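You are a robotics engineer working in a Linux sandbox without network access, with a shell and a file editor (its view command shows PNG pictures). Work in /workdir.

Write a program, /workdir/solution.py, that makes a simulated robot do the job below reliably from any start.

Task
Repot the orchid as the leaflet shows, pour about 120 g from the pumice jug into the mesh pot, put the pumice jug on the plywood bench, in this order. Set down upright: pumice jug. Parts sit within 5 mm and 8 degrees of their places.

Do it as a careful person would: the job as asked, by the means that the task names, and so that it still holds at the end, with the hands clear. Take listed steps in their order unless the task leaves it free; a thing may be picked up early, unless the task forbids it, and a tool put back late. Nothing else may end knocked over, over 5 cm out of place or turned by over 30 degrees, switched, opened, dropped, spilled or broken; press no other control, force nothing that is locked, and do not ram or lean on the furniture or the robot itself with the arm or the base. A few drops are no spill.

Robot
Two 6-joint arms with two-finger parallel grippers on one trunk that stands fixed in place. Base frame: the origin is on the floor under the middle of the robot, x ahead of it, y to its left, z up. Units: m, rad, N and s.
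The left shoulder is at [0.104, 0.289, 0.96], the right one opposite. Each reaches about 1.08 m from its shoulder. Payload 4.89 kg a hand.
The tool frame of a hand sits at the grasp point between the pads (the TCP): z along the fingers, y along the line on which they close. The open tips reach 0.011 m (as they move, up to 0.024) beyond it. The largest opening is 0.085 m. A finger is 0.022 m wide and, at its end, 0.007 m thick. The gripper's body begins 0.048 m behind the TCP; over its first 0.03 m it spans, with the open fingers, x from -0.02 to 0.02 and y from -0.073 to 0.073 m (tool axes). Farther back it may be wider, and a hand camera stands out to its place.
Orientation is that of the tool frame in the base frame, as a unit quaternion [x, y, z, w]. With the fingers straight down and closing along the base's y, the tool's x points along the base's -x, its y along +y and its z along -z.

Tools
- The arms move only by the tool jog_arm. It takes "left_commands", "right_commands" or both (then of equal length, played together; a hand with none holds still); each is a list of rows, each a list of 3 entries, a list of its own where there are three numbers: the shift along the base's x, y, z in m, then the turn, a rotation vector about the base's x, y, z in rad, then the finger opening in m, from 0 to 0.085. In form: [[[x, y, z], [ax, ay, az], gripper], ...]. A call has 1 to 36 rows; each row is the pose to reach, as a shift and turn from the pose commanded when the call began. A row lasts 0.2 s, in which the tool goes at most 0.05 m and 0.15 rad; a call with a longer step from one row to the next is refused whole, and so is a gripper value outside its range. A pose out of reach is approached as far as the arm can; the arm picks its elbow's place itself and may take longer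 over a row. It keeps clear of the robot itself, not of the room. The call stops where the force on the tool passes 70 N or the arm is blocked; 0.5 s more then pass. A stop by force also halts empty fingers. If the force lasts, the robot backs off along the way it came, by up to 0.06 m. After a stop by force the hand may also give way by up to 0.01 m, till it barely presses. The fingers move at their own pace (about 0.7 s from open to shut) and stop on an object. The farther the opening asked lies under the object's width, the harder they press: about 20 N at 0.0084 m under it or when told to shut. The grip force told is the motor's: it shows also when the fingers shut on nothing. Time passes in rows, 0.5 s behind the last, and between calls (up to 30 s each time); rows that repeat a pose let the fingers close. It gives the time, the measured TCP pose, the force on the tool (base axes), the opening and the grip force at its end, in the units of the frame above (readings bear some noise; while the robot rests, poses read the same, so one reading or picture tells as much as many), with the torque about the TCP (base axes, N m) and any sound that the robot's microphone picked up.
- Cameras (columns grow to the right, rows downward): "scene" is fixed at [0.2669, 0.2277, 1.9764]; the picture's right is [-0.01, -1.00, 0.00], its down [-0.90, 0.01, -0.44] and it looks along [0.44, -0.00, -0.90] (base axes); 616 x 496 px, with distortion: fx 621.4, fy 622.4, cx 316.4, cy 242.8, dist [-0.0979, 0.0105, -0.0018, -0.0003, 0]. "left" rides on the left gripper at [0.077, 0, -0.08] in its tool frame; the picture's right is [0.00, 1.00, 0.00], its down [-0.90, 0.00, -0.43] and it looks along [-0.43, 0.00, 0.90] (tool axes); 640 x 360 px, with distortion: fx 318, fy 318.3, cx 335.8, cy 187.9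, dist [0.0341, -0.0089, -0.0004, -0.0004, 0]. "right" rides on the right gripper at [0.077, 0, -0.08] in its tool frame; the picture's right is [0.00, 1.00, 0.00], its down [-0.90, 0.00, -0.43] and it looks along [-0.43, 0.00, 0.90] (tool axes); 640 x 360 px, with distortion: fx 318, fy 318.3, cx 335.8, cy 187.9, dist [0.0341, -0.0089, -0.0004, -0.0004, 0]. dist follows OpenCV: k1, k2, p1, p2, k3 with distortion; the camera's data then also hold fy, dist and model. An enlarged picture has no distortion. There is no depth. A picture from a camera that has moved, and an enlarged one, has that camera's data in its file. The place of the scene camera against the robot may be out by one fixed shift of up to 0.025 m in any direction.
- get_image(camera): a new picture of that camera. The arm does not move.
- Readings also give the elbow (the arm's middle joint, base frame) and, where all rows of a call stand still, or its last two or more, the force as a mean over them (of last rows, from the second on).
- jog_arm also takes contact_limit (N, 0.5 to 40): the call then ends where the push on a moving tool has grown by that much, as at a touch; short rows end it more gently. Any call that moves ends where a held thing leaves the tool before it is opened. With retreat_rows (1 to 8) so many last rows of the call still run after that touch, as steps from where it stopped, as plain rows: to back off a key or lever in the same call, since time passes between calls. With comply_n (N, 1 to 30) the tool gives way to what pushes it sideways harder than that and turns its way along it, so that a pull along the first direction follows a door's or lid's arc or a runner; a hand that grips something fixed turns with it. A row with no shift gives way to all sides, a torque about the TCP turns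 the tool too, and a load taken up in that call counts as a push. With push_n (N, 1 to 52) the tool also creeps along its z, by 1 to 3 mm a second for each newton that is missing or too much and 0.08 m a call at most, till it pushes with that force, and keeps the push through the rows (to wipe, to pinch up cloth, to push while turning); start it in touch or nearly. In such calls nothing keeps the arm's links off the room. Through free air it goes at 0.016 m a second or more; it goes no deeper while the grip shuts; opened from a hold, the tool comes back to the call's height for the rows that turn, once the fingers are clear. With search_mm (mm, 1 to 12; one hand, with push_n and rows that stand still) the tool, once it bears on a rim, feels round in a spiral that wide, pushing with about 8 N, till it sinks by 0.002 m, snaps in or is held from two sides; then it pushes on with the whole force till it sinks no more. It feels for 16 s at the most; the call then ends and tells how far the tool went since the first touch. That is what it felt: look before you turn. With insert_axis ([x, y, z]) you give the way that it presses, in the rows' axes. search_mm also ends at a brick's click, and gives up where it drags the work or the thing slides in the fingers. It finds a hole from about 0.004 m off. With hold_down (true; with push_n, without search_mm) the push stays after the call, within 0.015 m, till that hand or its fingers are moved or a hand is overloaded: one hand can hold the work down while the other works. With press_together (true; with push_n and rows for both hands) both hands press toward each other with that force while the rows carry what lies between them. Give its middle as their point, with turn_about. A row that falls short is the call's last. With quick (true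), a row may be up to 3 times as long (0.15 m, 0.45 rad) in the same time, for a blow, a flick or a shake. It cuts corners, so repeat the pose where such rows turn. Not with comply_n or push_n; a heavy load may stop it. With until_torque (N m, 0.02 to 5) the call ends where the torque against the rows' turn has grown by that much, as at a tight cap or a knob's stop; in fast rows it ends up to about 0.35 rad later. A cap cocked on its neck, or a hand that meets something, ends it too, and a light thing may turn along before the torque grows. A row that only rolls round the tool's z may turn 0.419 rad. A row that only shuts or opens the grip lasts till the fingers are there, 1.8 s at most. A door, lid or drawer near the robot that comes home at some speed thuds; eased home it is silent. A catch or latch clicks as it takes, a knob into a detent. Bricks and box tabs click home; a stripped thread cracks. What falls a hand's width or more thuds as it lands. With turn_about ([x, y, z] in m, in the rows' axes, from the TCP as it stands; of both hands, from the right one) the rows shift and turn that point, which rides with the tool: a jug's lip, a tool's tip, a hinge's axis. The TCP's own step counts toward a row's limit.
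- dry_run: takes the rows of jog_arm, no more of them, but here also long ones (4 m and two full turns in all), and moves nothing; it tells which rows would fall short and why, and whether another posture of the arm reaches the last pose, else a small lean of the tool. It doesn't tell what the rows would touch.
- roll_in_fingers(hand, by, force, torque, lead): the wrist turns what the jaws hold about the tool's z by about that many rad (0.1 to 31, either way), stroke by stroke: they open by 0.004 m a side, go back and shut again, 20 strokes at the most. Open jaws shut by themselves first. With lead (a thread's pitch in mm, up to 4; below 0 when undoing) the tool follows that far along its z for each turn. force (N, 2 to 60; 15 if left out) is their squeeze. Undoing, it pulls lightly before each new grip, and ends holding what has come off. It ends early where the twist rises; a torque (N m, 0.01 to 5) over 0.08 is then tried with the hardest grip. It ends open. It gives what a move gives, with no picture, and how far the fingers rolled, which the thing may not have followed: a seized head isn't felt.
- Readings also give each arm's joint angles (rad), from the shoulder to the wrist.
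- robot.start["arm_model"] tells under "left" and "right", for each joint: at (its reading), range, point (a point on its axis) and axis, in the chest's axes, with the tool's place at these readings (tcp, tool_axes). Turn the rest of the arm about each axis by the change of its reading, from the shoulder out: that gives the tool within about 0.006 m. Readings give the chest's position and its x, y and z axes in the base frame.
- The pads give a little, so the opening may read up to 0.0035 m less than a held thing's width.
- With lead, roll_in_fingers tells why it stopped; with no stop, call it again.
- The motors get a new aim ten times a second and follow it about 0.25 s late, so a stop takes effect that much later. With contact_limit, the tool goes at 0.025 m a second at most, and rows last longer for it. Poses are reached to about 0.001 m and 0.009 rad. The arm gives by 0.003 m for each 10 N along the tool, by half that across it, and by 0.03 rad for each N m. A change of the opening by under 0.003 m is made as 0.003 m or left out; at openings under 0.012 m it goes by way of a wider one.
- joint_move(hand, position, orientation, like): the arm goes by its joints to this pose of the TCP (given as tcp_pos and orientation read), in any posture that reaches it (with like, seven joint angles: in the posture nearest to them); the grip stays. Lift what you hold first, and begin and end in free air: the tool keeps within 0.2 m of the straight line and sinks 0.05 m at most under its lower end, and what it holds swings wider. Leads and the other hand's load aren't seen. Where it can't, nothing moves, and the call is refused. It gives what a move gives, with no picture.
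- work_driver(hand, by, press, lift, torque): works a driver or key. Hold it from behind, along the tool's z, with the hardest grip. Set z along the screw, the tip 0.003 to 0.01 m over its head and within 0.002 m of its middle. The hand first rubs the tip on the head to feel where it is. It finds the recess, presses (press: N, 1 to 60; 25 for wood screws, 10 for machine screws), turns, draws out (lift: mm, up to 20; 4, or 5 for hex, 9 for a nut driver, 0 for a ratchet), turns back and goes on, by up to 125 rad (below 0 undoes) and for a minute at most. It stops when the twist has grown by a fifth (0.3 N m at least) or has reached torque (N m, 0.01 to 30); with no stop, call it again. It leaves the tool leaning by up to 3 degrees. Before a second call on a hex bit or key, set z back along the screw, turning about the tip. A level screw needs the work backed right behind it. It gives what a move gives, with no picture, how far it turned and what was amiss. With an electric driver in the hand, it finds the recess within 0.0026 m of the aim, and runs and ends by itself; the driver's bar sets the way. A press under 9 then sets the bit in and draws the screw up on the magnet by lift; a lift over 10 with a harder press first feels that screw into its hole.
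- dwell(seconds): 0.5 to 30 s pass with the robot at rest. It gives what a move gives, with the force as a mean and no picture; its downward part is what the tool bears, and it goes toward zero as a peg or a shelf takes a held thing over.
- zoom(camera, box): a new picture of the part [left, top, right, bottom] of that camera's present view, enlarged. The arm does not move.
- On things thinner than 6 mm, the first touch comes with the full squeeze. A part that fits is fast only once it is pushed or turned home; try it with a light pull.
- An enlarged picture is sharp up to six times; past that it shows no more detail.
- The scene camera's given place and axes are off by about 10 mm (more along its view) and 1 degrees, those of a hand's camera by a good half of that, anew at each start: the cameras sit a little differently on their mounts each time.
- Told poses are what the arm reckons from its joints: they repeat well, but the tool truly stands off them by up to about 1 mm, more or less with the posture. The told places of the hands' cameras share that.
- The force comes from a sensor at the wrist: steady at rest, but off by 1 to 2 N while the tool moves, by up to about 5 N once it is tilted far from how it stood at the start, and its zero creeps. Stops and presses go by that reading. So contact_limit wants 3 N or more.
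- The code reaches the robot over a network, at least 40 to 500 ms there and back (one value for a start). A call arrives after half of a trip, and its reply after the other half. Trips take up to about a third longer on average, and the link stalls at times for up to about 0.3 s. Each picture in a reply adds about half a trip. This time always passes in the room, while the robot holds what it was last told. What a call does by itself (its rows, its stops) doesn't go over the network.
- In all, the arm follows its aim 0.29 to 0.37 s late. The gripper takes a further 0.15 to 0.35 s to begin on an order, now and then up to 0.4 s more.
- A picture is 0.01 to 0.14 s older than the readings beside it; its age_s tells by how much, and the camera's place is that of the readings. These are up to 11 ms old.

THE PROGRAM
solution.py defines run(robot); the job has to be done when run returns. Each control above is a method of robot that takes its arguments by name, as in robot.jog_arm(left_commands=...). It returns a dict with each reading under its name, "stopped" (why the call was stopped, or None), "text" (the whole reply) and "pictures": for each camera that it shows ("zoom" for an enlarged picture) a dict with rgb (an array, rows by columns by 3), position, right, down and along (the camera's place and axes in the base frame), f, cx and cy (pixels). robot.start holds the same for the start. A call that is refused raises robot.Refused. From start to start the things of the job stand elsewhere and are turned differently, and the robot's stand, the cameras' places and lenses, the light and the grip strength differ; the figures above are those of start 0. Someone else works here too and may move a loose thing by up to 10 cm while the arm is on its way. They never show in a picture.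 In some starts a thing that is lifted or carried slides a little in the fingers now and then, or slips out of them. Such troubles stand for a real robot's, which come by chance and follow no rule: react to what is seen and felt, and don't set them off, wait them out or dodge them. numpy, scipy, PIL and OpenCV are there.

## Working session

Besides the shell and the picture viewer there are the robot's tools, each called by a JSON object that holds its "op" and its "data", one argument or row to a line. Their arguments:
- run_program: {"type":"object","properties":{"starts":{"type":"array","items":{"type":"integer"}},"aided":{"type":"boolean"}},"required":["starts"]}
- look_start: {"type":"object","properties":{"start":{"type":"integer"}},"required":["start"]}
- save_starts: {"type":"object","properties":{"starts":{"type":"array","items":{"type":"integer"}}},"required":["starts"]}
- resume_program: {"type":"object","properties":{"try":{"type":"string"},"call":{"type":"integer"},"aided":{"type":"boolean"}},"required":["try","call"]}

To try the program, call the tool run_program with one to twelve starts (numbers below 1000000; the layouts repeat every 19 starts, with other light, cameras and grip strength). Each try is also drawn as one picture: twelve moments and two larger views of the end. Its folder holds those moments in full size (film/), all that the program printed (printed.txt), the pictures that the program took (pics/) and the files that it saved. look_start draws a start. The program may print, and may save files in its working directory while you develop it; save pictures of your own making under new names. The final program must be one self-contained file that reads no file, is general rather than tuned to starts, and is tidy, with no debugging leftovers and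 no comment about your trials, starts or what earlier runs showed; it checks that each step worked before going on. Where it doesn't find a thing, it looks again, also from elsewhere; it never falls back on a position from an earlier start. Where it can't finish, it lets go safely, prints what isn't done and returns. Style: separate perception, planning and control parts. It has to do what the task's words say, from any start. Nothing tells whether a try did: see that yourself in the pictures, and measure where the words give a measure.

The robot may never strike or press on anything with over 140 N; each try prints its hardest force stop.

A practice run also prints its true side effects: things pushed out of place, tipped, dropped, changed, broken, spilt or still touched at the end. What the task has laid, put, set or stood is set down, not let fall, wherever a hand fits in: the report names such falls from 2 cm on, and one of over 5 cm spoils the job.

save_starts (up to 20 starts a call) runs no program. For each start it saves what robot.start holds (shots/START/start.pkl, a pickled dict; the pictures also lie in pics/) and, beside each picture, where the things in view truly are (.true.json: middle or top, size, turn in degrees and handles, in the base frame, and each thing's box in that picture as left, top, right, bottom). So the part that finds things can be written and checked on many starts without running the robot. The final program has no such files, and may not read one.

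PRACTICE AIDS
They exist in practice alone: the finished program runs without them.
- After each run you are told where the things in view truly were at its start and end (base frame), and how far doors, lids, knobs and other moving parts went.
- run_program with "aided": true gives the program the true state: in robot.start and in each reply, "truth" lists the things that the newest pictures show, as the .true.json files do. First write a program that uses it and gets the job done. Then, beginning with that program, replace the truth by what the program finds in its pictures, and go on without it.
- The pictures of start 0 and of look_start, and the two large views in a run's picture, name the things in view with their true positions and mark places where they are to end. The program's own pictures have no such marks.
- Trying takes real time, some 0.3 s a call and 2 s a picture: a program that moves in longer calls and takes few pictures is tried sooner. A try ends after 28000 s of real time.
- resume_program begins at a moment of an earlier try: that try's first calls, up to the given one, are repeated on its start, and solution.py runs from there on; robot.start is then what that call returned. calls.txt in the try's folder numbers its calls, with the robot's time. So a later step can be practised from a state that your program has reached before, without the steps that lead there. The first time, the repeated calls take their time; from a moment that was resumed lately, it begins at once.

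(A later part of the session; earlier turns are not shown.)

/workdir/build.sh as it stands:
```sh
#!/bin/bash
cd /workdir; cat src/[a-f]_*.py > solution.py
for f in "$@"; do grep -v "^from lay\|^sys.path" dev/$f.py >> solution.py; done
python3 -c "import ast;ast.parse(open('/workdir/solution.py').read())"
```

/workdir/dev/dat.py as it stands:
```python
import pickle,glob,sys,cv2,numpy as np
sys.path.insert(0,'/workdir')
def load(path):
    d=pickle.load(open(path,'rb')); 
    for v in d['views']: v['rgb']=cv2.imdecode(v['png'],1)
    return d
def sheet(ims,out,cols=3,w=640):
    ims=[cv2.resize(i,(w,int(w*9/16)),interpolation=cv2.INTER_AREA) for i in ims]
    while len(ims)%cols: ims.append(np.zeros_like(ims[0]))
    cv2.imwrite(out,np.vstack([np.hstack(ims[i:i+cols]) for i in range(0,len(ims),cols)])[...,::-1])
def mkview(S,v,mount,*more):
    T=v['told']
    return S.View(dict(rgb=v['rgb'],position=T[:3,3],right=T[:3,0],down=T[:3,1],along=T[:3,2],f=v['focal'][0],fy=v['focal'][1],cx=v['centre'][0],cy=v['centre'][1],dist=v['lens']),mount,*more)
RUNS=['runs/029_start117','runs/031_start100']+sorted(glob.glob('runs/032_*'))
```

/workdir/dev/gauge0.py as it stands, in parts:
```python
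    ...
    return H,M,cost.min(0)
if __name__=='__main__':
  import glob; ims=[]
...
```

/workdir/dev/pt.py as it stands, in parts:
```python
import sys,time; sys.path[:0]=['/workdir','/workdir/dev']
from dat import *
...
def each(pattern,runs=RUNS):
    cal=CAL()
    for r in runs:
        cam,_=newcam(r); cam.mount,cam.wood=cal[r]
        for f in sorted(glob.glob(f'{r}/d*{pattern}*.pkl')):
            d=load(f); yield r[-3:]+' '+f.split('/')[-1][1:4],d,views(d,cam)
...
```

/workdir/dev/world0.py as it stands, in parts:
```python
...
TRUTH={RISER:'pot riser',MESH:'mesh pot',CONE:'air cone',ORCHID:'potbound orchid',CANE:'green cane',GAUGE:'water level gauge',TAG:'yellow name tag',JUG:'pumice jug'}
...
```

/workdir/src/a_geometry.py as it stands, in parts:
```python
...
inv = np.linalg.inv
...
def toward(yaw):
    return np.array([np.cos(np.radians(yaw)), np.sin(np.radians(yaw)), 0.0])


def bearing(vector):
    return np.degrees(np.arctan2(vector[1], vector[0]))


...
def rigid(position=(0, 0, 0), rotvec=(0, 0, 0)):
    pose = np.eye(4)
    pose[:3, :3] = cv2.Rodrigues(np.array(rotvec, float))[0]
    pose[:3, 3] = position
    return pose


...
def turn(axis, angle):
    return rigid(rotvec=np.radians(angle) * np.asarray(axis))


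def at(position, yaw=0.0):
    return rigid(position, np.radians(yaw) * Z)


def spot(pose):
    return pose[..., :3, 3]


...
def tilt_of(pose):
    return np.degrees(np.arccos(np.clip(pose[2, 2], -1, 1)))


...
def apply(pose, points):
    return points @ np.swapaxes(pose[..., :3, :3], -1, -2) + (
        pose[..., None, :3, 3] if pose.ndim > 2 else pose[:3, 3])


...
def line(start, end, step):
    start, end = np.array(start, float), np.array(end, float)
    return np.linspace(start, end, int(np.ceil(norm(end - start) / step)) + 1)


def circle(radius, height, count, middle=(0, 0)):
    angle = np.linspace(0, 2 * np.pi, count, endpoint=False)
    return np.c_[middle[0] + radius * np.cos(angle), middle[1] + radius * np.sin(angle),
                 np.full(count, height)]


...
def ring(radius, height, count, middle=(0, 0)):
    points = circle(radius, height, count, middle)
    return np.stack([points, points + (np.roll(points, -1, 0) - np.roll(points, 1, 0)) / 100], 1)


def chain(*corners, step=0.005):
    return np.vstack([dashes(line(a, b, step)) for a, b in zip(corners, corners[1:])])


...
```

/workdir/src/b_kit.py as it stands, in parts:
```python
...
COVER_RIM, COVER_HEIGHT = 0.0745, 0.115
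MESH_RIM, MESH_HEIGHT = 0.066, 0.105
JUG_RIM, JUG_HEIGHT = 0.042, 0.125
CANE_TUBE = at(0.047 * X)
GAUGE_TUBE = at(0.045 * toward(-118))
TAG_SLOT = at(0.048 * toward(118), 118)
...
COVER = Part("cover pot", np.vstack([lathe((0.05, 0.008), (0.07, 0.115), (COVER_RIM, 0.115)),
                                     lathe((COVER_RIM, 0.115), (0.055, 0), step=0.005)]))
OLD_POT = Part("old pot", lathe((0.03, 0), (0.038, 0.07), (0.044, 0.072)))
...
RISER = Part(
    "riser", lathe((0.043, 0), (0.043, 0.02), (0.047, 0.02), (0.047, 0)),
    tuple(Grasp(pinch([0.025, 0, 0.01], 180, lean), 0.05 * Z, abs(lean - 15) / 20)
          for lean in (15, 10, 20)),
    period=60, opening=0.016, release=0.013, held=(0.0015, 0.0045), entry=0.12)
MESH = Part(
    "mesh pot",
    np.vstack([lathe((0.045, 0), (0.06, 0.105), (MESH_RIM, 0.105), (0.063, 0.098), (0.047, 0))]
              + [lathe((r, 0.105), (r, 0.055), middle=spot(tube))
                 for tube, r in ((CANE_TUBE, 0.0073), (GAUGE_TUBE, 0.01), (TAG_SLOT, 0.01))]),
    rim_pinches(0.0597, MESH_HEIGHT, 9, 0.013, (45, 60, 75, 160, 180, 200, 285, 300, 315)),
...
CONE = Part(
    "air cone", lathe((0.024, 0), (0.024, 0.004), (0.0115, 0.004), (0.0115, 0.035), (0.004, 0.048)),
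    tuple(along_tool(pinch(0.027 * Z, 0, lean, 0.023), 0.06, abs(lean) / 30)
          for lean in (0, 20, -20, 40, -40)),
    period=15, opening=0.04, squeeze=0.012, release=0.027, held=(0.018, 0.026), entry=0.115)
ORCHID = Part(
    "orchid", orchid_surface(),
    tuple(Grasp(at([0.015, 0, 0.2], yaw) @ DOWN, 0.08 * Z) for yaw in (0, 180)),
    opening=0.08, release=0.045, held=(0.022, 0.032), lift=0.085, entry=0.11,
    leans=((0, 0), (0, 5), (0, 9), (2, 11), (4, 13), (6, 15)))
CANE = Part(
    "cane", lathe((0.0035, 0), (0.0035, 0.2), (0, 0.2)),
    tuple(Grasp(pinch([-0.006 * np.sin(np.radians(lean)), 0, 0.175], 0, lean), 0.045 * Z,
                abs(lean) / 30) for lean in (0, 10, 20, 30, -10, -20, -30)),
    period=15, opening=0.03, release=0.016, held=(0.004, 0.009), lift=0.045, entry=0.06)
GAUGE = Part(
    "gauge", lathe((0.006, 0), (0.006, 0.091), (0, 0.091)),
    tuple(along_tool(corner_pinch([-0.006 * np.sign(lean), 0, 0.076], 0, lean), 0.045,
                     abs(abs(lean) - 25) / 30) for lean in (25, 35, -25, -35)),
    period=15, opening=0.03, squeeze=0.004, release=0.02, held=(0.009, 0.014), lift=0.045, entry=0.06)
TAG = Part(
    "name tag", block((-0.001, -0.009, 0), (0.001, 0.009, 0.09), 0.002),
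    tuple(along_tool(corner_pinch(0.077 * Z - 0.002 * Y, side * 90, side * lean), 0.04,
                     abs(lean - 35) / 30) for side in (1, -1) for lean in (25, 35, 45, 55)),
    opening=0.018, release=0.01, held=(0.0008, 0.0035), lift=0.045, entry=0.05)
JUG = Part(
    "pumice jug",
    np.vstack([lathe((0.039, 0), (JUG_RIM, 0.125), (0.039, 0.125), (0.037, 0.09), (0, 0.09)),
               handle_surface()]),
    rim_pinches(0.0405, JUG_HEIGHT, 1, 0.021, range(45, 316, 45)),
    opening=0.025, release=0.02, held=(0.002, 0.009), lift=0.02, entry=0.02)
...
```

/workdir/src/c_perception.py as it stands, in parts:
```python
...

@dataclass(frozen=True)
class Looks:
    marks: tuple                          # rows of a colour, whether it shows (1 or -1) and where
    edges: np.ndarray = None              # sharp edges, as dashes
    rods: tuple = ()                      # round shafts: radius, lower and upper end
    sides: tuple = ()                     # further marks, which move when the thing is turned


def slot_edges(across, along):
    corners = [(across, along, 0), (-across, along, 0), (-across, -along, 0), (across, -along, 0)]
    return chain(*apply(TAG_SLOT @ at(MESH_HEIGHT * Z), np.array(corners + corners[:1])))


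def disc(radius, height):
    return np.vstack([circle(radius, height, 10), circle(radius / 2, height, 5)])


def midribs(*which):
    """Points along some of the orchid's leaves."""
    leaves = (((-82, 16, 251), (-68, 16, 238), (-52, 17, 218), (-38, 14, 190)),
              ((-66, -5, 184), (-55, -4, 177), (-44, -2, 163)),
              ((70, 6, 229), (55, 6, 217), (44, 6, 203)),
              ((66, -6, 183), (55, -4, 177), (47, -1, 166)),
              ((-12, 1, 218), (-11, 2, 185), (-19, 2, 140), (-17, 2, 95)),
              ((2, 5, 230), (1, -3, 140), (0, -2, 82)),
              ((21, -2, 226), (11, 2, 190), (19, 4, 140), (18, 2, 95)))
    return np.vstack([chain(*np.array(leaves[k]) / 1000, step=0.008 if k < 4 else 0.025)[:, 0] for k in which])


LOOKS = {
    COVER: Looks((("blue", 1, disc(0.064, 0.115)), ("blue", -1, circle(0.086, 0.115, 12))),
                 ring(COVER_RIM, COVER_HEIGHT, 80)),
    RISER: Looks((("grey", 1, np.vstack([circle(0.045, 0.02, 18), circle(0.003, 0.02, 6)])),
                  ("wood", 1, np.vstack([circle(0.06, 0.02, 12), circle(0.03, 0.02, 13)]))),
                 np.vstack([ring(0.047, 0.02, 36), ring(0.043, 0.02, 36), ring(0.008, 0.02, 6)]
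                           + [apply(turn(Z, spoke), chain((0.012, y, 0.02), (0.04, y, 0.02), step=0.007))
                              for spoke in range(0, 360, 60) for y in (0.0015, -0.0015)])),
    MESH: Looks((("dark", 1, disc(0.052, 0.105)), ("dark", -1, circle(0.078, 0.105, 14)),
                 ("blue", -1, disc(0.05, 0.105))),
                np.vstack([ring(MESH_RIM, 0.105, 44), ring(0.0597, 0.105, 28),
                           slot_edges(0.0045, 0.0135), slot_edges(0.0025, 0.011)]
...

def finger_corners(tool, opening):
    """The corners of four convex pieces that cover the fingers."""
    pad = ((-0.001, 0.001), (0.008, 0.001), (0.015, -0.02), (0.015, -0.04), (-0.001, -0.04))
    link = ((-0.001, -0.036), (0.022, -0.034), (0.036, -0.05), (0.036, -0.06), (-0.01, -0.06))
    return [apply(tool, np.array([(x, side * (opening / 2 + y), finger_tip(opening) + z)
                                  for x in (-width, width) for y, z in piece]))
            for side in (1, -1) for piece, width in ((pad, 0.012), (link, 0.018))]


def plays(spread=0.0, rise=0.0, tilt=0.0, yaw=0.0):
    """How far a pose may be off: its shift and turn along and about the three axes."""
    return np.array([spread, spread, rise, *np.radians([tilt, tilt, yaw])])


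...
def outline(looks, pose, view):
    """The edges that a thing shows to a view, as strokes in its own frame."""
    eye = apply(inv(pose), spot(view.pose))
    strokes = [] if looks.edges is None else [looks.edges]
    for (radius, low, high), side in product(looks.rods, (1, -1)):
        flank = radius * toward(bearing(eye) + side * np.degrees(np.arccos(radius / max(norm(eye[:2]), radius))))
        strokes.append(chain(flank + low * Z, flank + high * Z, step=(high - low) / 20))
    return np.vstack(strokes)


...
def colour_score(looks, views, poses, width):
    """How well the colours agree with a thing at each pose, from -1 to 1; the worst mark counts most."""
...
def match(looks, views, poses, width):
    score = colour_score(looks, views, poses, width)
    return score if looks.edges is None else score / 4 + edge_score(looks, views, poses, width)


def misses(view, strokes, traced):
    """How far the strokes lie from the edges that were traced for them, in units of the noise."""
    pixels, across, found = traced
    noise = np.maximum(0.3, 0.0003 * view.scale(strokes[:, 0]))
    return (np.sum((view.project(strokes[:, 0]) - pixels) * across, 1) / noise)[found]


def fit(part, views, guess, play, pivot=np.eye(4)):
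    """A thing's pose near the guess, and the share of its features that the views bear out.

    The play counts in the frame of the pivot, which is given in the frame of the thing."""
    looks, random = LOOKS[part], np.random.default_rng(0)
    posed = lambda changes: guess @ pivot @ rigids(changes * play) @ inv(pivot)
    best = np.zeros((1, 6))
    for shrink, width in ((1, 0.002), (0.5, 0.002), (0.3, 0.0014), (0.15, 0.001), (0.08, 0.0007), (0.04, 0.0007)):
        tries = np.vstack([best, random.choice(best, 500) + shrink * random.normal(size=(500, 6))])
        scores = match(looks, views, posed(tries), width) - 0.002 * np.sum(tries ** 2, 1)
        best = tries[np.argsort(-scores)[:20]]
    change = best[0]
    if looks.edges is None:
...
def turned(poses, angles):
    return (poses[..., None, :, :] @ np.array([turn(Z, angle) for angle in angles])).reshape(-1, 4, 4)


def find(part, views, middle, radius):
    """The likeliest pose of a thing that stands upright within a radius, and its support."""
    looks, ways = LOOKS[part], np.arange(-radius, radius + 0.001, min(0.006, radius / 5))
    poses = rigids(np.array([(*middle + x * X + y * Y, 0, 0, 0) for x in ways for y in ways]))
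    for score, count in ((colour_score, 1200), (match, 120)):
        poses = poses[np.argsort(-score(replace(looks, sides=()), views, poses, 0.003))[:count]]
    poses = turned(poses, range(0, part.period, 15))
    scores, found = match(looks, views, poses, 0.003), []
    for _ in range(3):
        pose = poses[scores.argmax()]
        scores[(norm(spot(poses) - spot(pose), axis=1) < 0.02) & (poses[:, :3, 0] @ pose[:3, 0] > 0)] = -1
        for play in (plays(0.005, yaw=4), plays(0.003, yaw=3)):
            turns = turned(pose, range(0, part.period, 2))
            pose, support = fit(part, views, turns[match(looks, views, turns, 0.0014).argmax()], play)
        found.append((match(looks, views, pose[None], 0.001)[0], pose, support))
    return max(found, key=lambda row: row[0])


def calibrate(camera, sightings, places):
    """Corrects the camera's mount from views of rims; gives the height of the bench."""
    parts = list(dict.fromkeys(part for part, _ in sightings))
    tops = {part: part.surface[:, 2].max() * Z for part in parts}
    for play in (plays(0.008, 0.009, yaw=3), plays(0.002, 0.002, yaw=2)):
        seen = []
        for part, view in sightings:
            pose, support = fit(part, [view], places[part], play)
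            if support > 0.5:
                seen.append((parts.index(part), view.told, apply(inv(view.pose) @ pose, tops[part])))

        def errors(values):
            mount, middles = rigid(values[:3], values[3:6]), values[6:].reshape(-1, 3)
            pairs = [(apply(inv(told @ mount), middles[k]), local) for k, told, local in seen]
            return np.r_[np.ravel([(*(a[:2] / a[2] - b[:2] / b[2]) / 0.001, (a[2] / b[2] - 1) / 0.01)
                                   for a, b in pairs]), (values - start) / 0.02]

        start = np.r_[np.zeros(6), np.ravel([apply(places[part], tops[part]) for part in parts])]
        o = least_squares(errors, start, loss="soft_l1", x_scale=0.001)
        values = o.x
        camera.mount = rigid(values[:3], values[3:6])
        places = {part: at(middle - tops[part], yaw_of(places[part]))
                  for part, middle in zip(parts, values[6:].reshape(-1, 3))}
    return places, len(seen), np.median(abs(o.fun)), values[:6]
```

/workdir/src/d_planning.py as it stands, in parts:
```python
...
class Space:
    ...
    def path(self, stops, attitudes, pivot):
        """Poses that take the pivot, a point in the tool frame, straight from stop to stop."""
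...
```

View /tmp/a.png

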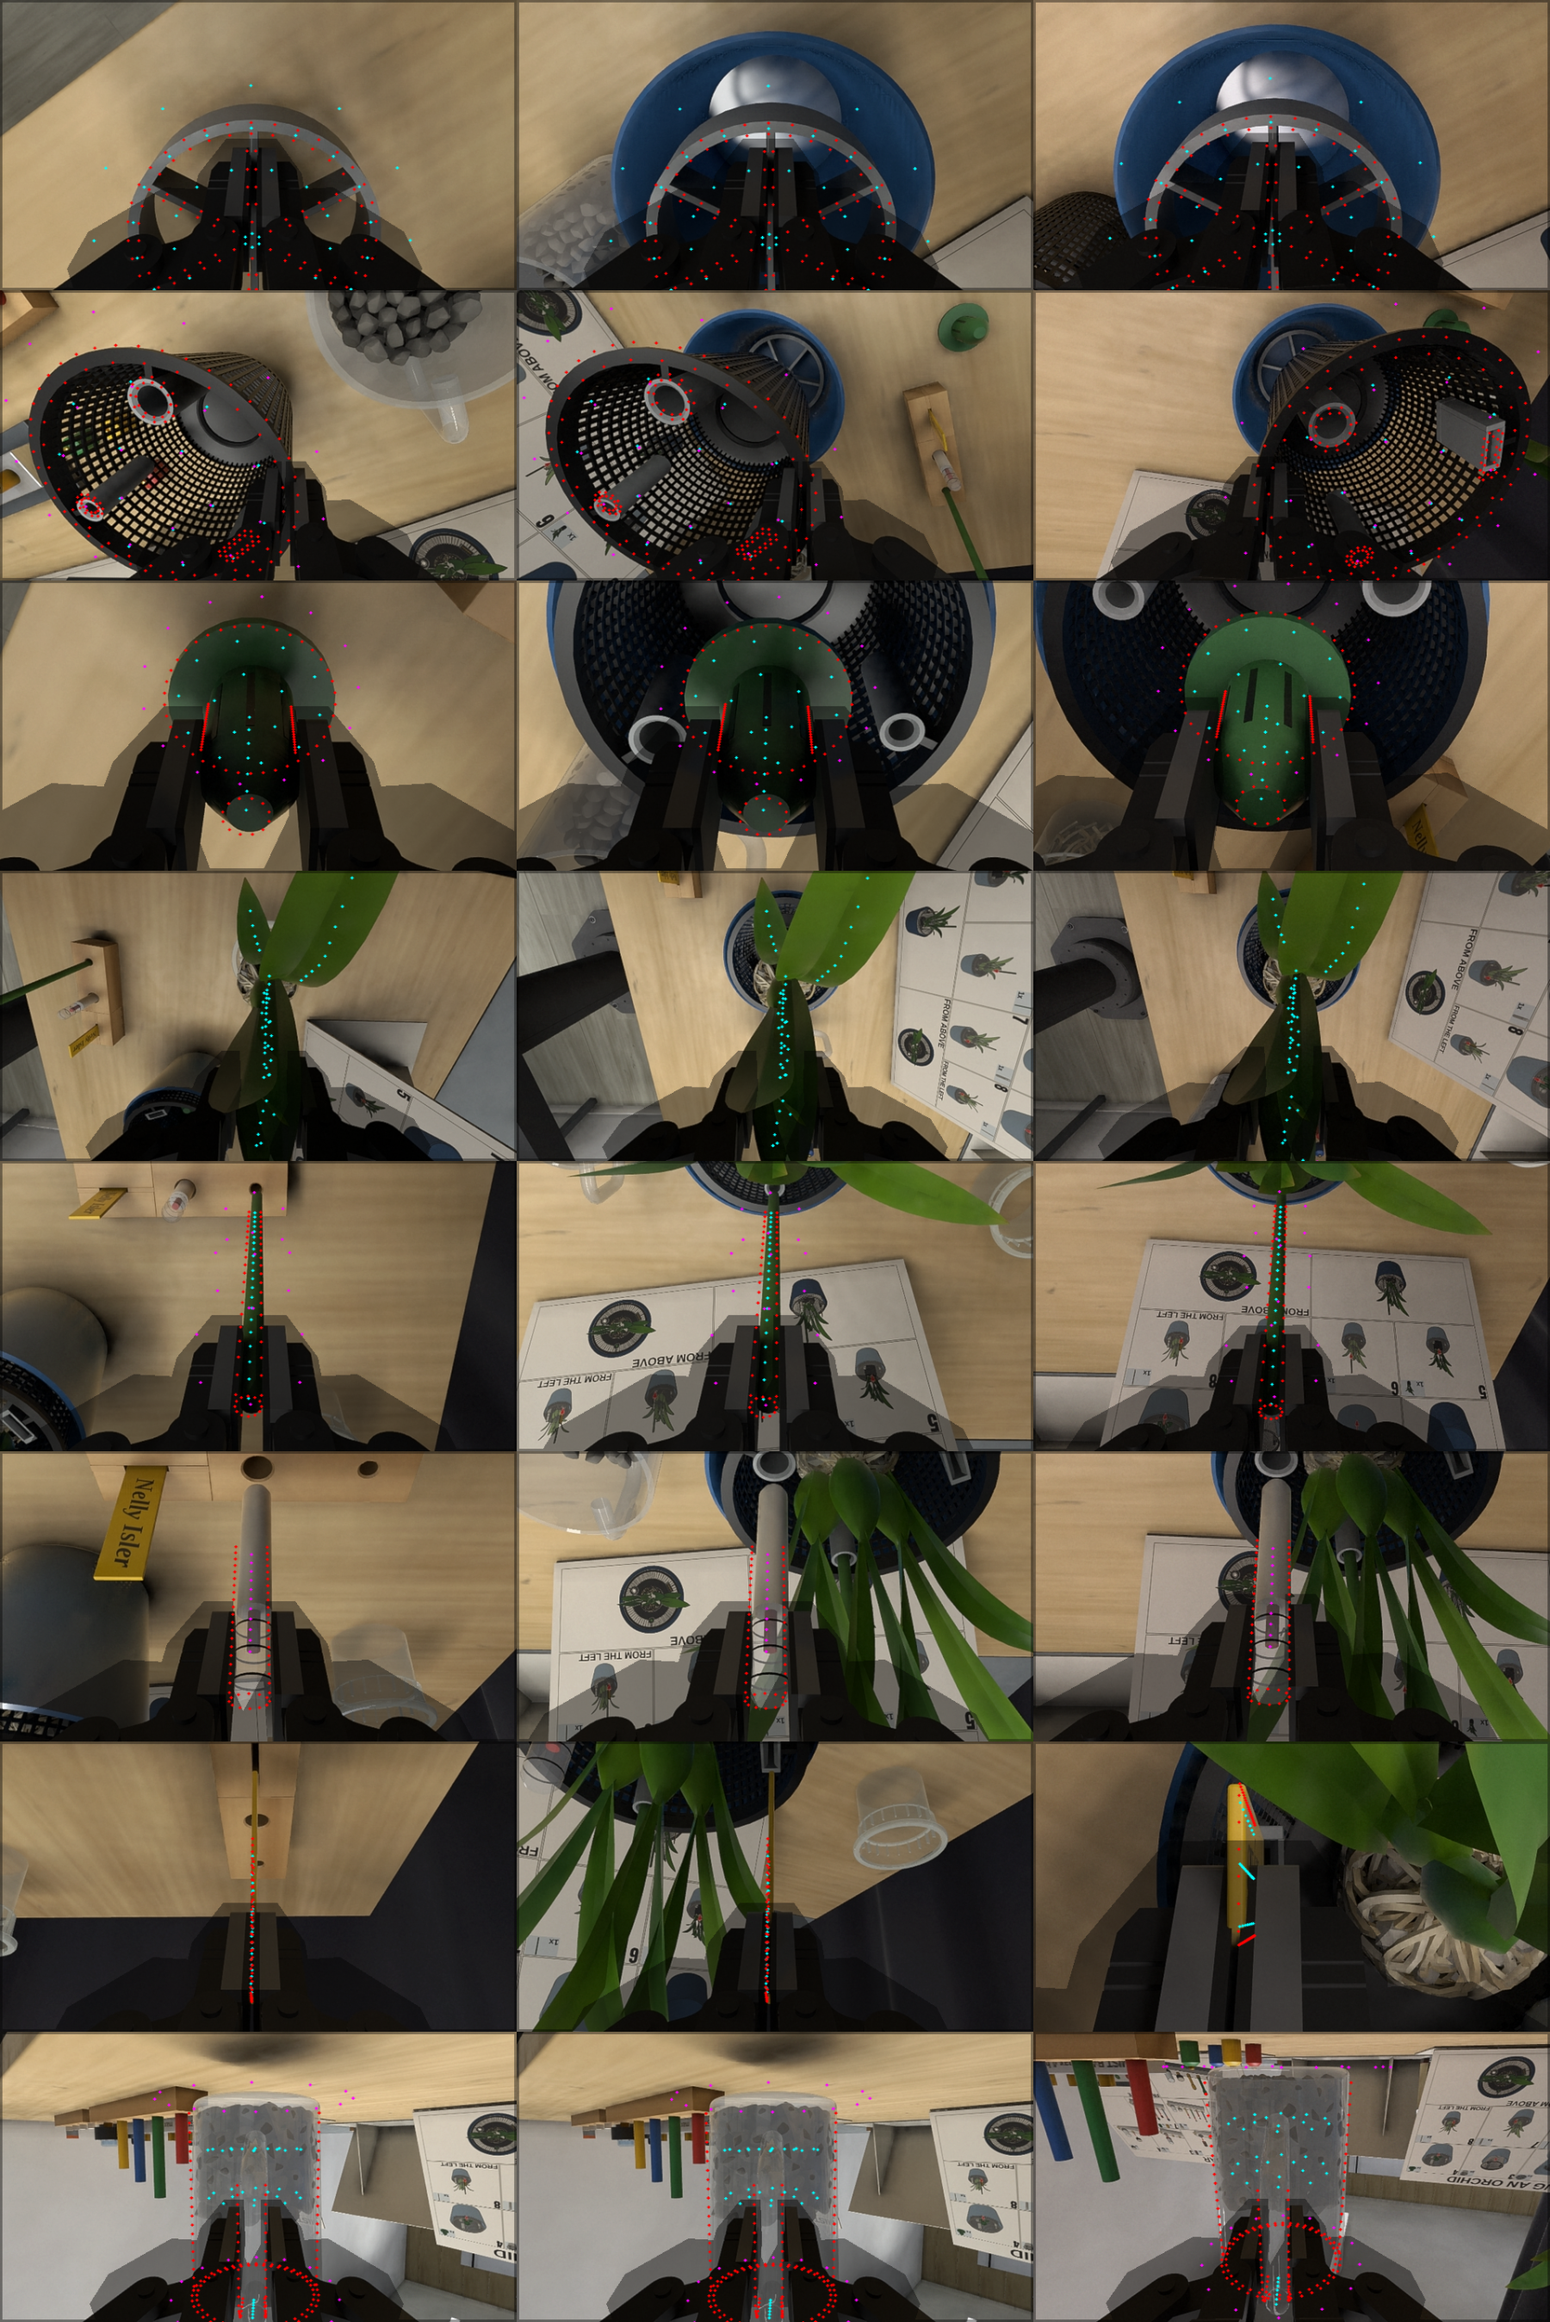

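```bash
cd /workdir; python3 - <<'E'
s=open('src/c_perception.py').read()
a=s.index('@dataclass(frozen=True)\nclass Looks'); b=s.index('def finger_corners')
s=s[:a]+'''@dataclass(frozen=True)
class Looks:
    marks: tuple                  # rows of a colour, whether it shows there (1 or -1), and points
    sides: tuple = ()             # further marks, which move when the thing is turned
    edges: np.ndarray = None      # sharp edges, as dashes
    rods: tuple = ()              # round shafts: radius, lower and upper end
    wobble: float = 0.0           # how far it may lean where it stands
    hidden: float = -1.0          # height up to which it stands in a hole


def slot_edges(across, along):
    corners = np.array([(across, along, 0), (-across, along, 0), (-across, -along, 0), (across, -along, 0)])
    return chain(*apply(TAG_SLOT @ at(MESH_HEIGHT * Z), corners[[0, 1, 2, 3, 0]]))


def disc(radius, height):
    return np.vstack([circle(radius, height, 10), circle(radius / 2, height, 5)])


def midribs(step, *leaves):
    """Points along leaves whose bends are given in millimetres."""
    return np.vstack([chain(*np.array(leaf) / 1000, step=step)[:, 0] for leaf in leaves])


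LOOKS = {
    COVER: Looks((("blue", 1, disc(0.064, 0.115)), ("blue", -1, circle(0.086, 0.115, 12))),
                 edges=ring(COVER_RIM, COVER_HEIGHT, 80)),
    RISER: Looks(
        (("grey", 1, np.vstack([circle(0.045, 0.02, 18), circle(0.003, 0.02, 6)])),
         ("wood", 1, np.vstack([circle(0.06, 0.02, 12), circle(0.03, 0.02, 13)]))),
        edges=np.vstack([ring(0.047, 0.02, 36), ring(0.043, 0.02, 36), ring(0.008, 0.02, 6)] + [
            apply(turn(Z, spoke), chain((0.012, y, 0.02), (0.04, y, 0.02), step=0.007))
            for spoke in range(0, 360, 60) for y in (0.0015, -0.0015)])),
    MESH: Looks(
        (("dark", 1, disc(0.052, 0.105)), ("dark", -1, circle(0.078, 0.105, 14)),
         ("blue", -1, disc(0.05, 0.105))),
        edges=np.vstack([ring(MESH_RIM, 0.105, 44), ring(0.0597, 0.105, 28),
                         slot_edges(0.0045, 0.0135), slot_edges(0.0025, 0.011)]
                        + [ring(radius, 0.105, 12, spot(CANE_TUBE)) for radius in (0.0073, 0.0048)]
                        + [ring(radius, 0.105, 12, spot(GAUGE_TUBE)) for radius in (0.0098, 0.0075)])),
    CONE: Looks((("green", 1, np.vstack([disc(0.02, 0.004), line(0.01 * Z, 0.046 * Z, 0.007)])),
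                 ("green", -1, circle(0.031, 0, 14))),
                edges=np.vstack([ring(0.024, 0.0035, 40), ring(0.005, 0.048, 16)])),
    OLD_POT: Looks((("grey", 1, circle(0.04, 0.072, 24)), ("green", 1, line(0.1 * Z, 0.2 * Z, 0.01))),
                   edges=np.vstack([ring(0.042, 0.072, 40), ring(0.037, 0.072, 40)])),
    ORCHID: Looks(
        (("green", 1, line(0.085 * Z, 0.2 * Z, 0.01)),),
        (("green", 1, midribs(0.008, ((-82, 16, 251), (-68, 16, 238), (-52, 17, 218), (-38, 14, 190)),
                              ((-66, -5, 184), (-55, -4, 177), (-44, -2, 163)),
                              ((70, 6, 229), (55, 6, 217), (44, 6, 203)),
                              ((66, -6, 183), (55, -4, 177), (47, -1, 166)))),
         ("green", 1, midribs(0.025, ((-12, 1, 218), (-11, 2, 185), (-19, 2, 140), (-17, 2, 95)),
                              ((2, 5, 230), (1, -3, 140), (0, -2, 82)),
                              ((21, -2, 226), (11, 2, 190), (19, 4, 140), (18, 2, 95)))),
         ("green", -1, np.array([(x, y, z) for y in (-0.015, 0.015) for x, z in (
             (-0.098, 0.25), (-0.084, 0.18), (0.088, 0.225), (0.082, 0.18))]))), wobble=2),
    CANE: Looks((("green", 1, line(0.04 * Z, 0.197 * Z, 0.008)),
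                 ("green", -1, np.vstack([circle(0.018, z, 6) for z in (0.06, 0.12, 0.18)]))),
                edges=np.vstack([ring(0.0035, z, 10) for z in (0, 0.2)]), rods=((0.0035, 0, 0.2),),
                wobble=2, hidden=0.035),
    GAUGE: Looks((("wood", -1, line(0.035 * Z, 0.075 * Z, 0.004)),),
                 edges=np.vstack([ring(0.006, z, 10) for z in (0, 0.066, 0.075, 0.084)]),
                 rods=((0.006, 0, 0.085),), wobble=1.5, hidden=0.03),
    TAG: Looks((("yellow", 1, line(0.04 * Z, 0.087 * Z, 0.004)),),
               (("yellow", 1, np.vstack([line((0, y, 0.04), (0, y, 0.087), 0.008) for y in (-0.007, 0.007)])),),
               chain((0, -0.009, 0), (0, -0.009, 0.09), (0, 0.009, 0.09), (0, 0.009, 0), (0, -0.009, 0),
                     step=0.003), wobble=1.5, hidden=0.032),
    JUG: Looks(
        (("grey", 1, np.vstack([disc(0.03, 0.03), disc(0.03, 0.06)])),
         ("grey", -1, np.vstack([circle(0.06, 0, 14), circle(0.055, 0.125, 14)]))),
        (("grey", 1, line((0.05, 0, 0.103), (0.072, 0, 0.098), 0.004)),),
        np.vstack([ring(JUG_RIM, JUG_HEIGHT, 40), ring(0.039, JUG_HEIGHT, 40)] + [
            chain((0.047, y, 0.103), (0.066, y, 0.102), (0.0745, y, 0.093), (0.0745, y, 0.04), step=0.004)
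            for y in (-0.0055, 0.0055)]), ((0.0405, 0.005, 0.12),)),
}


'''+s[b:]
s=s.replace("    return np.vstack(strokes)\n","    strokes = np.vstack(strokes)\n    return strokes[strokes[:, 0, 2] > looks.hidden]\n")
s=s.replace('''    score = colour_score(looks, views, poses, width)
    return score if''','''    score = colour_score(looks, views, poses, width) if looks.marks else 0
    return score if''')
s=s.replace("def fit(part, views","def fit(looks, views").replace("looks, random = LOOKS[part], np.random.default_rng(0)","random = np.random.default_rng(0)")
s=s.replace("noise = np.maximum(0.3, 0.0003 *","noise = np.maximum(0.4, 0.0004 *")
s=s.replace('''    for _ in range(3):
        pose = poses[scores.argmax()]''','''    for _ in range(4):
        pose = poses[scores.argmax()]''')
s=s.replace('''        for play in (plays(0.005, yaw=4), plays(0.003, yaw=3)):
            turns = turned(pose, range(0, part.period, 2))
            pose, support = fit(part, views, turns[match(looks, views, turns, 0.0014).argmax()], play)''','''        for spread in (0.005, 0.003):
            turns = turned(at(spot(pose) * [1, 1, 0] + middle * Z), range(0, part.period, 2))
            pose, support = fit(looks, views, turns[match(looks, views, turns, 0.0014).argmax()],
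                                plays(spread, 0.001, looks.wobble, 3))''')
s=s.replace("fit(part, [view], places[part], play)","fit(LOOKS[part], [view], places[part], play)")
s=s.replace('''def calibrate(''','''def bare(part, **changes):
    """The looks of a thing away from the bench, where its colours set it off from nothing."""
    looks = replace(LOOKS[part], **changes)
    return looks if looks.edges is None else replace(looks, marks=(), sides=())


def held_pose(part, view, tool, held):
    """Where a thing sits in the tool frame: the pads let it slide and swing, but only along them."""
    up = held[:3, 2] * [1, 0, 1]
    pads = rigid(0.015 * Z, np.arctan2(up[0], up[2]) * Y)
    play = np.r_[0.0015, 0.0007, 0.004, np.radians([1, 2.5, 1])]
    pose, support = fit(bare(part, hidden=-1), [view], tool @ held, play, inv(held) @ pads)
    return inv(tool) @ pose, support


def calibrate(''')
open('src/c_perception.py','w').write(s)
E
./build.sh world0
cat > dev/t_hand.py <<'E'
import sys; sys.path[:0]=['/workdir','/workdir/dev']
from pt import *
from multiprocessing import Pool
cv2.setNumThreads(1)
MID={RISER:0.01*Z,MESH:0.0525*Z,CONE:0.024*Z,CANE:0.1*Z,GAUGE:0.0455*Z,TAG:0.045*Z,JUG:np.array([0.019,0,0.0625]),ORCHID:np.array([-0.0043,0,0.129])}
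def one(a):
    p,r=a; o=[]
    for tag,d,V in each(f"carried_{p.name.replace(' ','')}",[r]):
        t=d['truth'].get(TRUTH[p])
        if not t: continue
        H,su=held_pose(p,V[1],d['tool'],d['held']); P=d['tool']@H; N=d['tool']@d['held']; R=d['tool'][:3,:3]
        ax=toward(bearing(R[:,1])); ay=np.cross(ax,Z); f=lambda e:np.array([e@ay,e@ax,e[2]])*1000
        o.append(f"{tag} nominal {f(apply(N,MID[p])-t['centre'])} fit {f(apply(P,MID[p])-t['centre'])} foot moved {f(spot(P)-spot(N))} tilt {t['tilt']} {tilt_of(N):.1f} {tilt_of(P):.1f} su {su:.2f}")
    return o
if __name__=='__main__':
  with Pool(2) as pool:
    for n in sys.argv[1:]:
      print(n)
      for o in pool.map(one,[(n,r) for r in RUNS],1): print(*o,sep='\n')
E
sed -i 's/p,r=a; o=\[\]/p,r=PARTS[a[0]],a[1]; o=[]/' dev/t_hand.py
OMP_NUM_THREADS=1 python3 dev/t_hand.py riser "mesh pot" cane gauge "name tag" "pumice jug"
```

```text
riser
117 007 nominal [-0.3 -0.1  0.1] fit [ 0.1 -0.1  1.7] foot moved [ 0.4 -0.   1.6] tilt 0 0.1 0.4 su 0.86
100 007 nominal [-0.1  0.1 -0.1] fit [-0.1  0.9  1.3] foot moved [0.  0.7 1.4] tilt 0 0.1 0.3 su 0.93
101 007 nominal [ 0.9 -0.1  0.1] fit [0.2 0.1 0.4] foot moved [-0.6  0.2  0.3] tilt 0 0.1 0.4 su 0.90
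102 007 nominal [ 0.2 -0.2 -0.1] fit [-0.8 -0.4  2.4] foot moved [-0.9 -0.1  2.5] tilt 0 0.1 1.1 su 0.89
103 007 nominal [0.9 0.7 2.2] fit [-0.4  1.4  3.5] foot moved [-1.3  0.7  1.3] tilt 3 0.1 0.4 su 0.93
104 007 nominal [-0.7 -0.2  0.1] fit [-0.9  0.1  2. ] foot moved [-0.2  0.2  1.9] tilt 0 0.3 0.5 su 0.86
105 007 nominal [-0.  -0.1 -0.4] fit [-1.5 -0.4 -8.6] foot moved [-1.  -0.2 -8.2] tilt 0 0.1 2.4 su 0.56
106 007 nominal [-0.4 -0.2 -0.4] fit [ -1.    0.  -13.1] foot moved [ -0.3   0.2 -12.7] tilt 0 0.2 2.3 su 0.62
108 007 nominal [-0.5 -0.8  0.4] fit [ -1.8  -0.4 -12. ] foot moved [ -1.    0.4 -12.4] tilt 0 0.1 1.5 su 0.63
109 007 nominal [ 0.1  0.2 -0.2] fit [ -1.1  -0.6 -13.3] foot moved [ -0.9  -0.8 -13.1] tilt 0 0.2 1.3 su 0.62
110 007 nominal [ 1.1 -0.1  0.2] fit [ -0.9   0.5 -11.9] foot moved [ -1.6   0.5 -12. ] tilt 0 0.0 2.1 su 0.56
111 007 nominal [-0.   0.1 -0.1] fit [-0.9  0.3 -0.1] foot moved [-0.8  0.2  0.1] tilt 0 0.1 0.5 su 0.93
114 007 nominal [0.5 0.9 0.9] fit [-1.1  0.9 -0.1] foot moved [-1.7  0.  -0.9] tilt 0 0.1 0.1 su 0.91
mesh pot
117 012 nominal [ 1.2 -1.  -0.3] fit [-0.9 -1.2  2.1] foot moved [-1.5 -0.4  2.4] tilt 0 0.2 0.5 su 0.83
100 013 nominal [-1.6 -0.1 -1.6] fit [-1.2 -0.3  0.4] foot moved [ 0.1 -0.1  2.1] tilt 0 0.3 0.6 su 0.82
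101 013 nominal [ 1.5  0.2 -0.7] fit [-0.7 -0.2  0.3] foot moved [-1.3 -0.4  1. ] tilt 0 0.4 0.5 su 0.83
102 013 nominal [ 2.  -1.1 -0.2] fit [-0.5 -0.9  1.9] foot moved [-2.3  0.4  2.1] tilt 0 0.2 0.2 su 0.74
103 013 nominal [-1.5  0.4 -0.3] fit [0.2 0.7 2.3] foot moved [1.9 0.4 2.6] tilt 0 0.1 0.1 su 0.88
104 013 nominal [ 1.4 -1.1 -0.5] fit [ 0.3 -1.4  0.5] foot moved [-0.4 -0.5  1. ] tilt 0 0.3 1.1 su 0.81
105 013 nominal [ 0.9 -0.1 -0.3] fit [-1.1 -0.3  0.4] foot moved [-1.6 -0.3  0.7] tilt 0 0.1 0.6 su 0.85
106 013 nominal [ 1.9  0.1 -0.7] fit [-0.4  0.7 -0.1] foot moved [-1.2  0.9  0.6] tilt 0 0.5 0.8 su 0.79
108 013 nominal [-1.3  0.3 -0.9] fit [0.2 0.1 1.4] foot moved [ 2.  -0.4  2.3] tilt 0 0.3 0.5 su 0.82
109 013 nominal [ 2.  -0.1 -0.3] fit [-0.4  0.1  0.2] foot moved [-1.8  0.3  0.5] tilt 0 0.1 0.7 su 0.83
110 013 nominal [ 2.8 -0.3  0.6] fit [0.1 0.  1.1] foot moved [-2.6  0.5  0.5] tilt 0 0.2 0.4 su 0.74
111 015 nominal [-1.9 -0.6 -1.2] fit [-1.1 -0.5 -0.8] foot moved [0.8 0.3 0.3] tilt 0 0.1 0.4 su 0.81
114 013 nominal [ 6.2 -3.4 -4.3] fit [ -0.9  -2.4 -10.7] foot moved [-13.1   1.1  -6.1] tilt 4 0.2 6.7 su 0.88
114 018 nominal [-3.5 -0.8 -0.4] fit [-2.1 -1.2  0.2] foot moved [ 1.  -0.4  0.6] tilt 1 0.2 0.6 su 0.79
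cane
117 031 nominal [-0.1 -0.1 -0.5] fit [ 4.5 -0.1  3.4] foot moved [10.3  0.3  4.1] tilt 0 0.1 3.3 su 0.90
100 031 nominal [ 0.6 -0.2  0.4] fit [ 4.2  0.5 -2.9] foot moved [ 9.1  0.9 -3.2] tilt 0 0.1 3.3 su 0.85
101 037 nominal [ 0.2 -0.   0.2] fit [11.  -0.5  7.4] foot moved [23.7 -0.4  8.1] tilt 1 0.5 7.5 su 0.88
102 031 nominal [1.4 0.2 0. ] fit [ 7.5 -0.3 -4.7] foot moved [14.6 -0.6 -4.2] tilt 1 0.4 5.2 su 0.82
103 031 nominal [ 1.2  0.1 -0.4] fit [ 7.5  1.2 -2.1] foot moved [15.2  1.1 -1.3] tilt 0 0.1 5.1 su 0.83
104 031 nominal [ 0.5  0.6 -0.4] fit [3.8 1.1 2.3] foot moved [7.7 1.  2.8] tilt 1 0.4 2.7 su 0.83
105 031 nominal [ 0.6 -0.5 -1.8] fit [ 5.9 -0.9 -7.7] foot moved [13.9 -0.4 -5.4] tilt 1 0.4 5.3 su 0.81
106 035 nominal [ 0.2 -0.2 -0.1] fit [ 6.  -0.1 -0.8] foot moved [14.3  0.1 -0.3] tilt 1 0.2 4.9 su 0.76
108 031 nominal [ 0.8 -0.3  0.1] fit [ 8.8  0.6 -0.2] foot moved [19.4  1.   0.3] tilt 0 0.0 6.5 su 0.62
109 031 nominal [ 0.3  0.5 -0.2] fit [ 6.  -0.6 -9.2] foot moved [13.  -1.3 -8.7] tilt 1 0.2 4.2 su 0.90
110 031 nominal [ 1.2 -0.2  0.3] fit [ 9.2 -0.5 -6.3] foot moved [19.4 -0.9 -5.9] tilt 1 0.2 6.7 su 0.87
111 033 nominal [1.  0.1 0. ] fit [ 4.1  0.1 -4.6] foot moved [ 9.3 -0.1 -4.5] tilt 0 0.3 3.4 su 0.81
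114 036 nominal [ 2.3  0.7 -0.2] fit [14.9  0.6 -4. ] foot moved [28.5 -0.4 -2.4] tilt 0 0.2 9.3 su 0.76
gauge
117 036 nominal [ 0.5  0.  -0.8] fit [ 0.  -0.   0.9] foot moved [ 0.2 -0.2  1.7] tilt 0 0.1 0.8 su 0.88
100 037 nominal [ 1.1 -0.2 -0.3] fit [0.6 0.6 0. ] foot moved [-0.6  0.8  0.4] tilt 0 0.3 0.4 su 0.89
101 043 nominal [-0.  -0.  -0.4] fit [ 0.1 -0.2  0.6] foot moved [ 1.5 -0.2  1. ] tilt 1 0.2 1.5 su 0.89
102 037 nominal [-0.4  0.3 -0. ] fit [ 0.  -0.   0.4] foot moved [ 1.1 -0.7  0.4] tilt 1 0.0 0.9 su 0.85
103 037 nominal [-0.4 -0.4 -0. ] fit [-0.4  1.1  1.1] foot moved [0.3 2.  1.1] tilt 0 0.4 0.3 su 0.91
104 037 nominal [-0.5  0.7  0.2] fit [-1.   0.8  1.3] foot moved [0.2 0.1 1.1] tilt 0 0.2 0.6 su 0.89
105 037 nominal [ 0.5 -0.3  0. ] fit [ 0.5 -0.7  0.8] foot moved [ 0.8 -0.6  0.8] tilt 0 0.3 0.7 su 0.85
106 041 nominal [ 0.4 -0.7 -0.9] fit [ 0.  -0.8 -0. ] foot moved [ 0.6 -0.3  0.9] tilt 0 0.2 1.4 su 0.89
108 037 nominal [-0.1 -0.6 -0.7] fit [-1.4  0.   0.5] foot moved [-1.4  0.6  1.2] tilt 0 0.2 0.3 su 0.91
109 037 nominal [-0.2  0.2 -0.9] fit [-1.  -0.3  0.2] foot moved [-0.5 -0.8  1.2] tilt 0 0.2 0.5 su 0.83
110 037 nominal [-0.4  0.1 -0.8] fit [-0.4  0.7  0.3] foot moved [0.8 0.8 1.1] tilt 0 0.6 0.5 su 0.88
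111 039 nominal [ 0.3 -0.3 -0.9] fit [-0.4  0.5 -1.2] foot moved [-0.1  0.8 -0.4] tilt 1 0.3 0.9 su 0.91
114 042 nominal [ 0.4  0.8 -0.9] fit [ 0.2  1.3 -1.6] foot moved [ 0.   0.6 -0.8] tilt 0 0.3 0.1 su 0.93
name tag
117 041 nominal [ 0.2 -0.1 -0.2] fit [ 0.1 -0.7  0.1] foot moved [-0.2 -1.2  0.3] tilt 0 0.1 0.9 su 1.00
100 043 nominal [ 0.4  0.4 -0.6] fit [ 0.4 -0.2 -0.5] foot moved [-0.1 -0.8  0.2] tilt 0 0.4 0.5 su 1.00
101 049 nominal [ 0.5 -0.6 -0.4] fit [ 0.5 -0.1 -0.3] foot moved [-0.1  0.8  0.1] tilt 0 0.2 0.2 su 1.00
102 043 nominal [-0.3  0.3 -0.2] fit [-0.4  0.7  0.2] foot moved [-0.1  0.8  0.4] tilt 0 0.2 0.6 su 0.98
103 043 nominal [0.2 0.4 0.2] fit [0.3 0.4 0.4] foot moved [ 0.1 -0.2  0.3] tilt 0 0.4 0.1 su 1.00
104 043 nominal [-0.6  0.4 -1.4] fit [-0.7  0.3 -1. ] foot moved [-0.2 -0.9  0.4] tilt 0 0.2 1.2 su 0.79
105 043 nominal [ 0.1 -0.6 -0.2] fit [ 0.1 -0.3 -0. ] foot moved [-0.1  0.7  0.2] tilt 0 0.3 0.8 su 0.95
106 051 nominal [-0.7 -0.3 -0.5] fit [-0.7  0.2 -0.3] foot moved [0.  0.9 0.2] tilt 0 0.1 0.4 su 0.97
108 043 nominal [-0.4 -0.6  0.5] fit [-0.6 -0.3  0.6] foot moved [-0.5  0.1  0.1] tilt 0 0.4 0.2 su 0.95
109 043 nominal [ 0.4  0.5 -1.3] fit [ 0.5 -0.9 -0.9] foot moved [-0.  -1.8  0.3] tilt 1 0.1 0.6 su 1.00
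110 043 nominal [ 0.1 -0.5 -0.2] fit [-0.  -4.1  2.6] foot moved [-0.4 -6.2  2.9] tilt 0 0.5 3.3 su 1.03
111 045 nominal [0.2 0.5 0. ] fit [ 0.2 -0.1  0.3] foot moved [-0.  -0.9  0.3] tilt 0 0.4 0.5 su 1.00
114 048 nominal [ 1.6 -0.7 -1.2] fit [ 1.7 -3.5  0.4] foot moved [ 0.1 -4.4  1.7] tilt 1 0.1 2.0 su 1.00
pumice jug
117 046 nominal [ 0.9 -0.8 -0.3] fit [-0.4  0.2  1.8] foot moved [-0.2  2.3  1.6] tilt 1 0.1 1.6 su 0.76
117 050 nominal [-0.1 -0.2 -0.8] fit [-1.1  0.3  1.3] foot moved [3.3 0.3 3.6] tilt 0 0.2 4.1 su 0.85
100 049 nominal [ 0.6 -1.4  1.1] fit [ 0.4 -0.3  1.7] foot moved [ 1.8  2.6 -0. ] tilt 1 0.3 2.0 su 0.80
100 054 nominal [-0.6 -0.3  0.1] fit [1.5 0.  0.3] foot moved [2.1 1.  0.2] tilt 0 0.3 0.8 su 0.87

102 049 nominal [-2.   0.6  1.3] fit [-0.   0.5  1.5] foot moved [ 4.7 -0.8  0.7] tilt 2 0.5 2.3 su 0.60
102 054 nominal [-0.4  0.3  0.5] fit [-1.3  0.   2.1] foot moved [ 2.4 -0.8  2.7] tilt 0 0.4 2.7 su 0.85
103 049 nominal [-1.5 -1.2  4.4] fit [-1.7 -2.   1.8] foot moved [ 0.3 -0.7 -2.6] tilt 1 0.3 0.1 su 0.53
103 054 nominal [-0.5  0.5  0.3] fit [-1.3  2.1  1. ] foot moved [1.7 1.  1.5] tilt 0 0.1 2.4 su 0.81
104 049 nominal [-1.   1.1  0.3] fit [-0.3  1.8  0.7] foot moved [ 2.9 -0.   0.7] tilt 1 0.2 1.9 su 0.68
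104 054 nominal [ 0.  -0.2  0.4] fit [-0.1  0.4 -2.5] foot moved [ 2.   1.3 -2.3] tilt 0 0.1 1.9 su 0.80
105 049 nominal [-0.3  0.8 -0. ] fit [-0.   1.  -0.4] foot moved [ 2.1 -0.4 -0. ] tilt 1 0.1 1.6 su 0.61
105 054 nominal [0.3 0.7 0.3] fit [ 2.7 -0.8 -2.7] foot moved [-1.  -3.1 -3.8] tilt 0 0.1 3.2 su 0.71


109 049 nominal [-0.3  0.9  1.1] fit [-0.3 -0.8  1.5] foot moved [ 1.3 -3.5  0.3] tilt 1 0.2 2.0 su 0.67
109 054 nominal [ 0.3  0.1 -0.2] fit [ 0.  -0.   0.2] foot moved [ 3.5 -1.2  1.8] tilt 0 0.1 3.7 su 0.75
110 049 nominal [-0.   1.  -0.2] fit [-0.1  0.3  0.1] foot moved [ 1.4 -1.8  0.4] tilt 1 0.1 1.4 su 0.69
110 054 nominal [-0.3  0.1  0.1] fit [0.8 0.3 0.5] foot moved [1.1 0.1 0.4] tilt 0 0.2 0.1 su 0.61
111 051 nominal [-1.3 -0.6  0.8] fit [-0.5  0.  -1.9] foot moved [ 3.1  0.  -2.3] tilt 1 0.4 1.5 su 0.67
111 056 nominal [0.1 0.1 0.1] fit [-1.   0.2 -3.7] foot moved [ 1.5  0.6 -3. ] tilt 0 0.3 2.4 su 0.82
114 054 nominal [-0.3  1.  -0.5] fit [ 1.3  1.7 -2.5] foot moved [ 4.3 -0.4 -1.6] tilt 1 0.3 2.6 su 0.66
114 059 nominal [ 0.3  0.  -0.1] fit [ 1.3  1.2 -3.5] foot moved [ 3.4  1.5 -2.6] tilt 0 0.1 2.1 su 0.62
```

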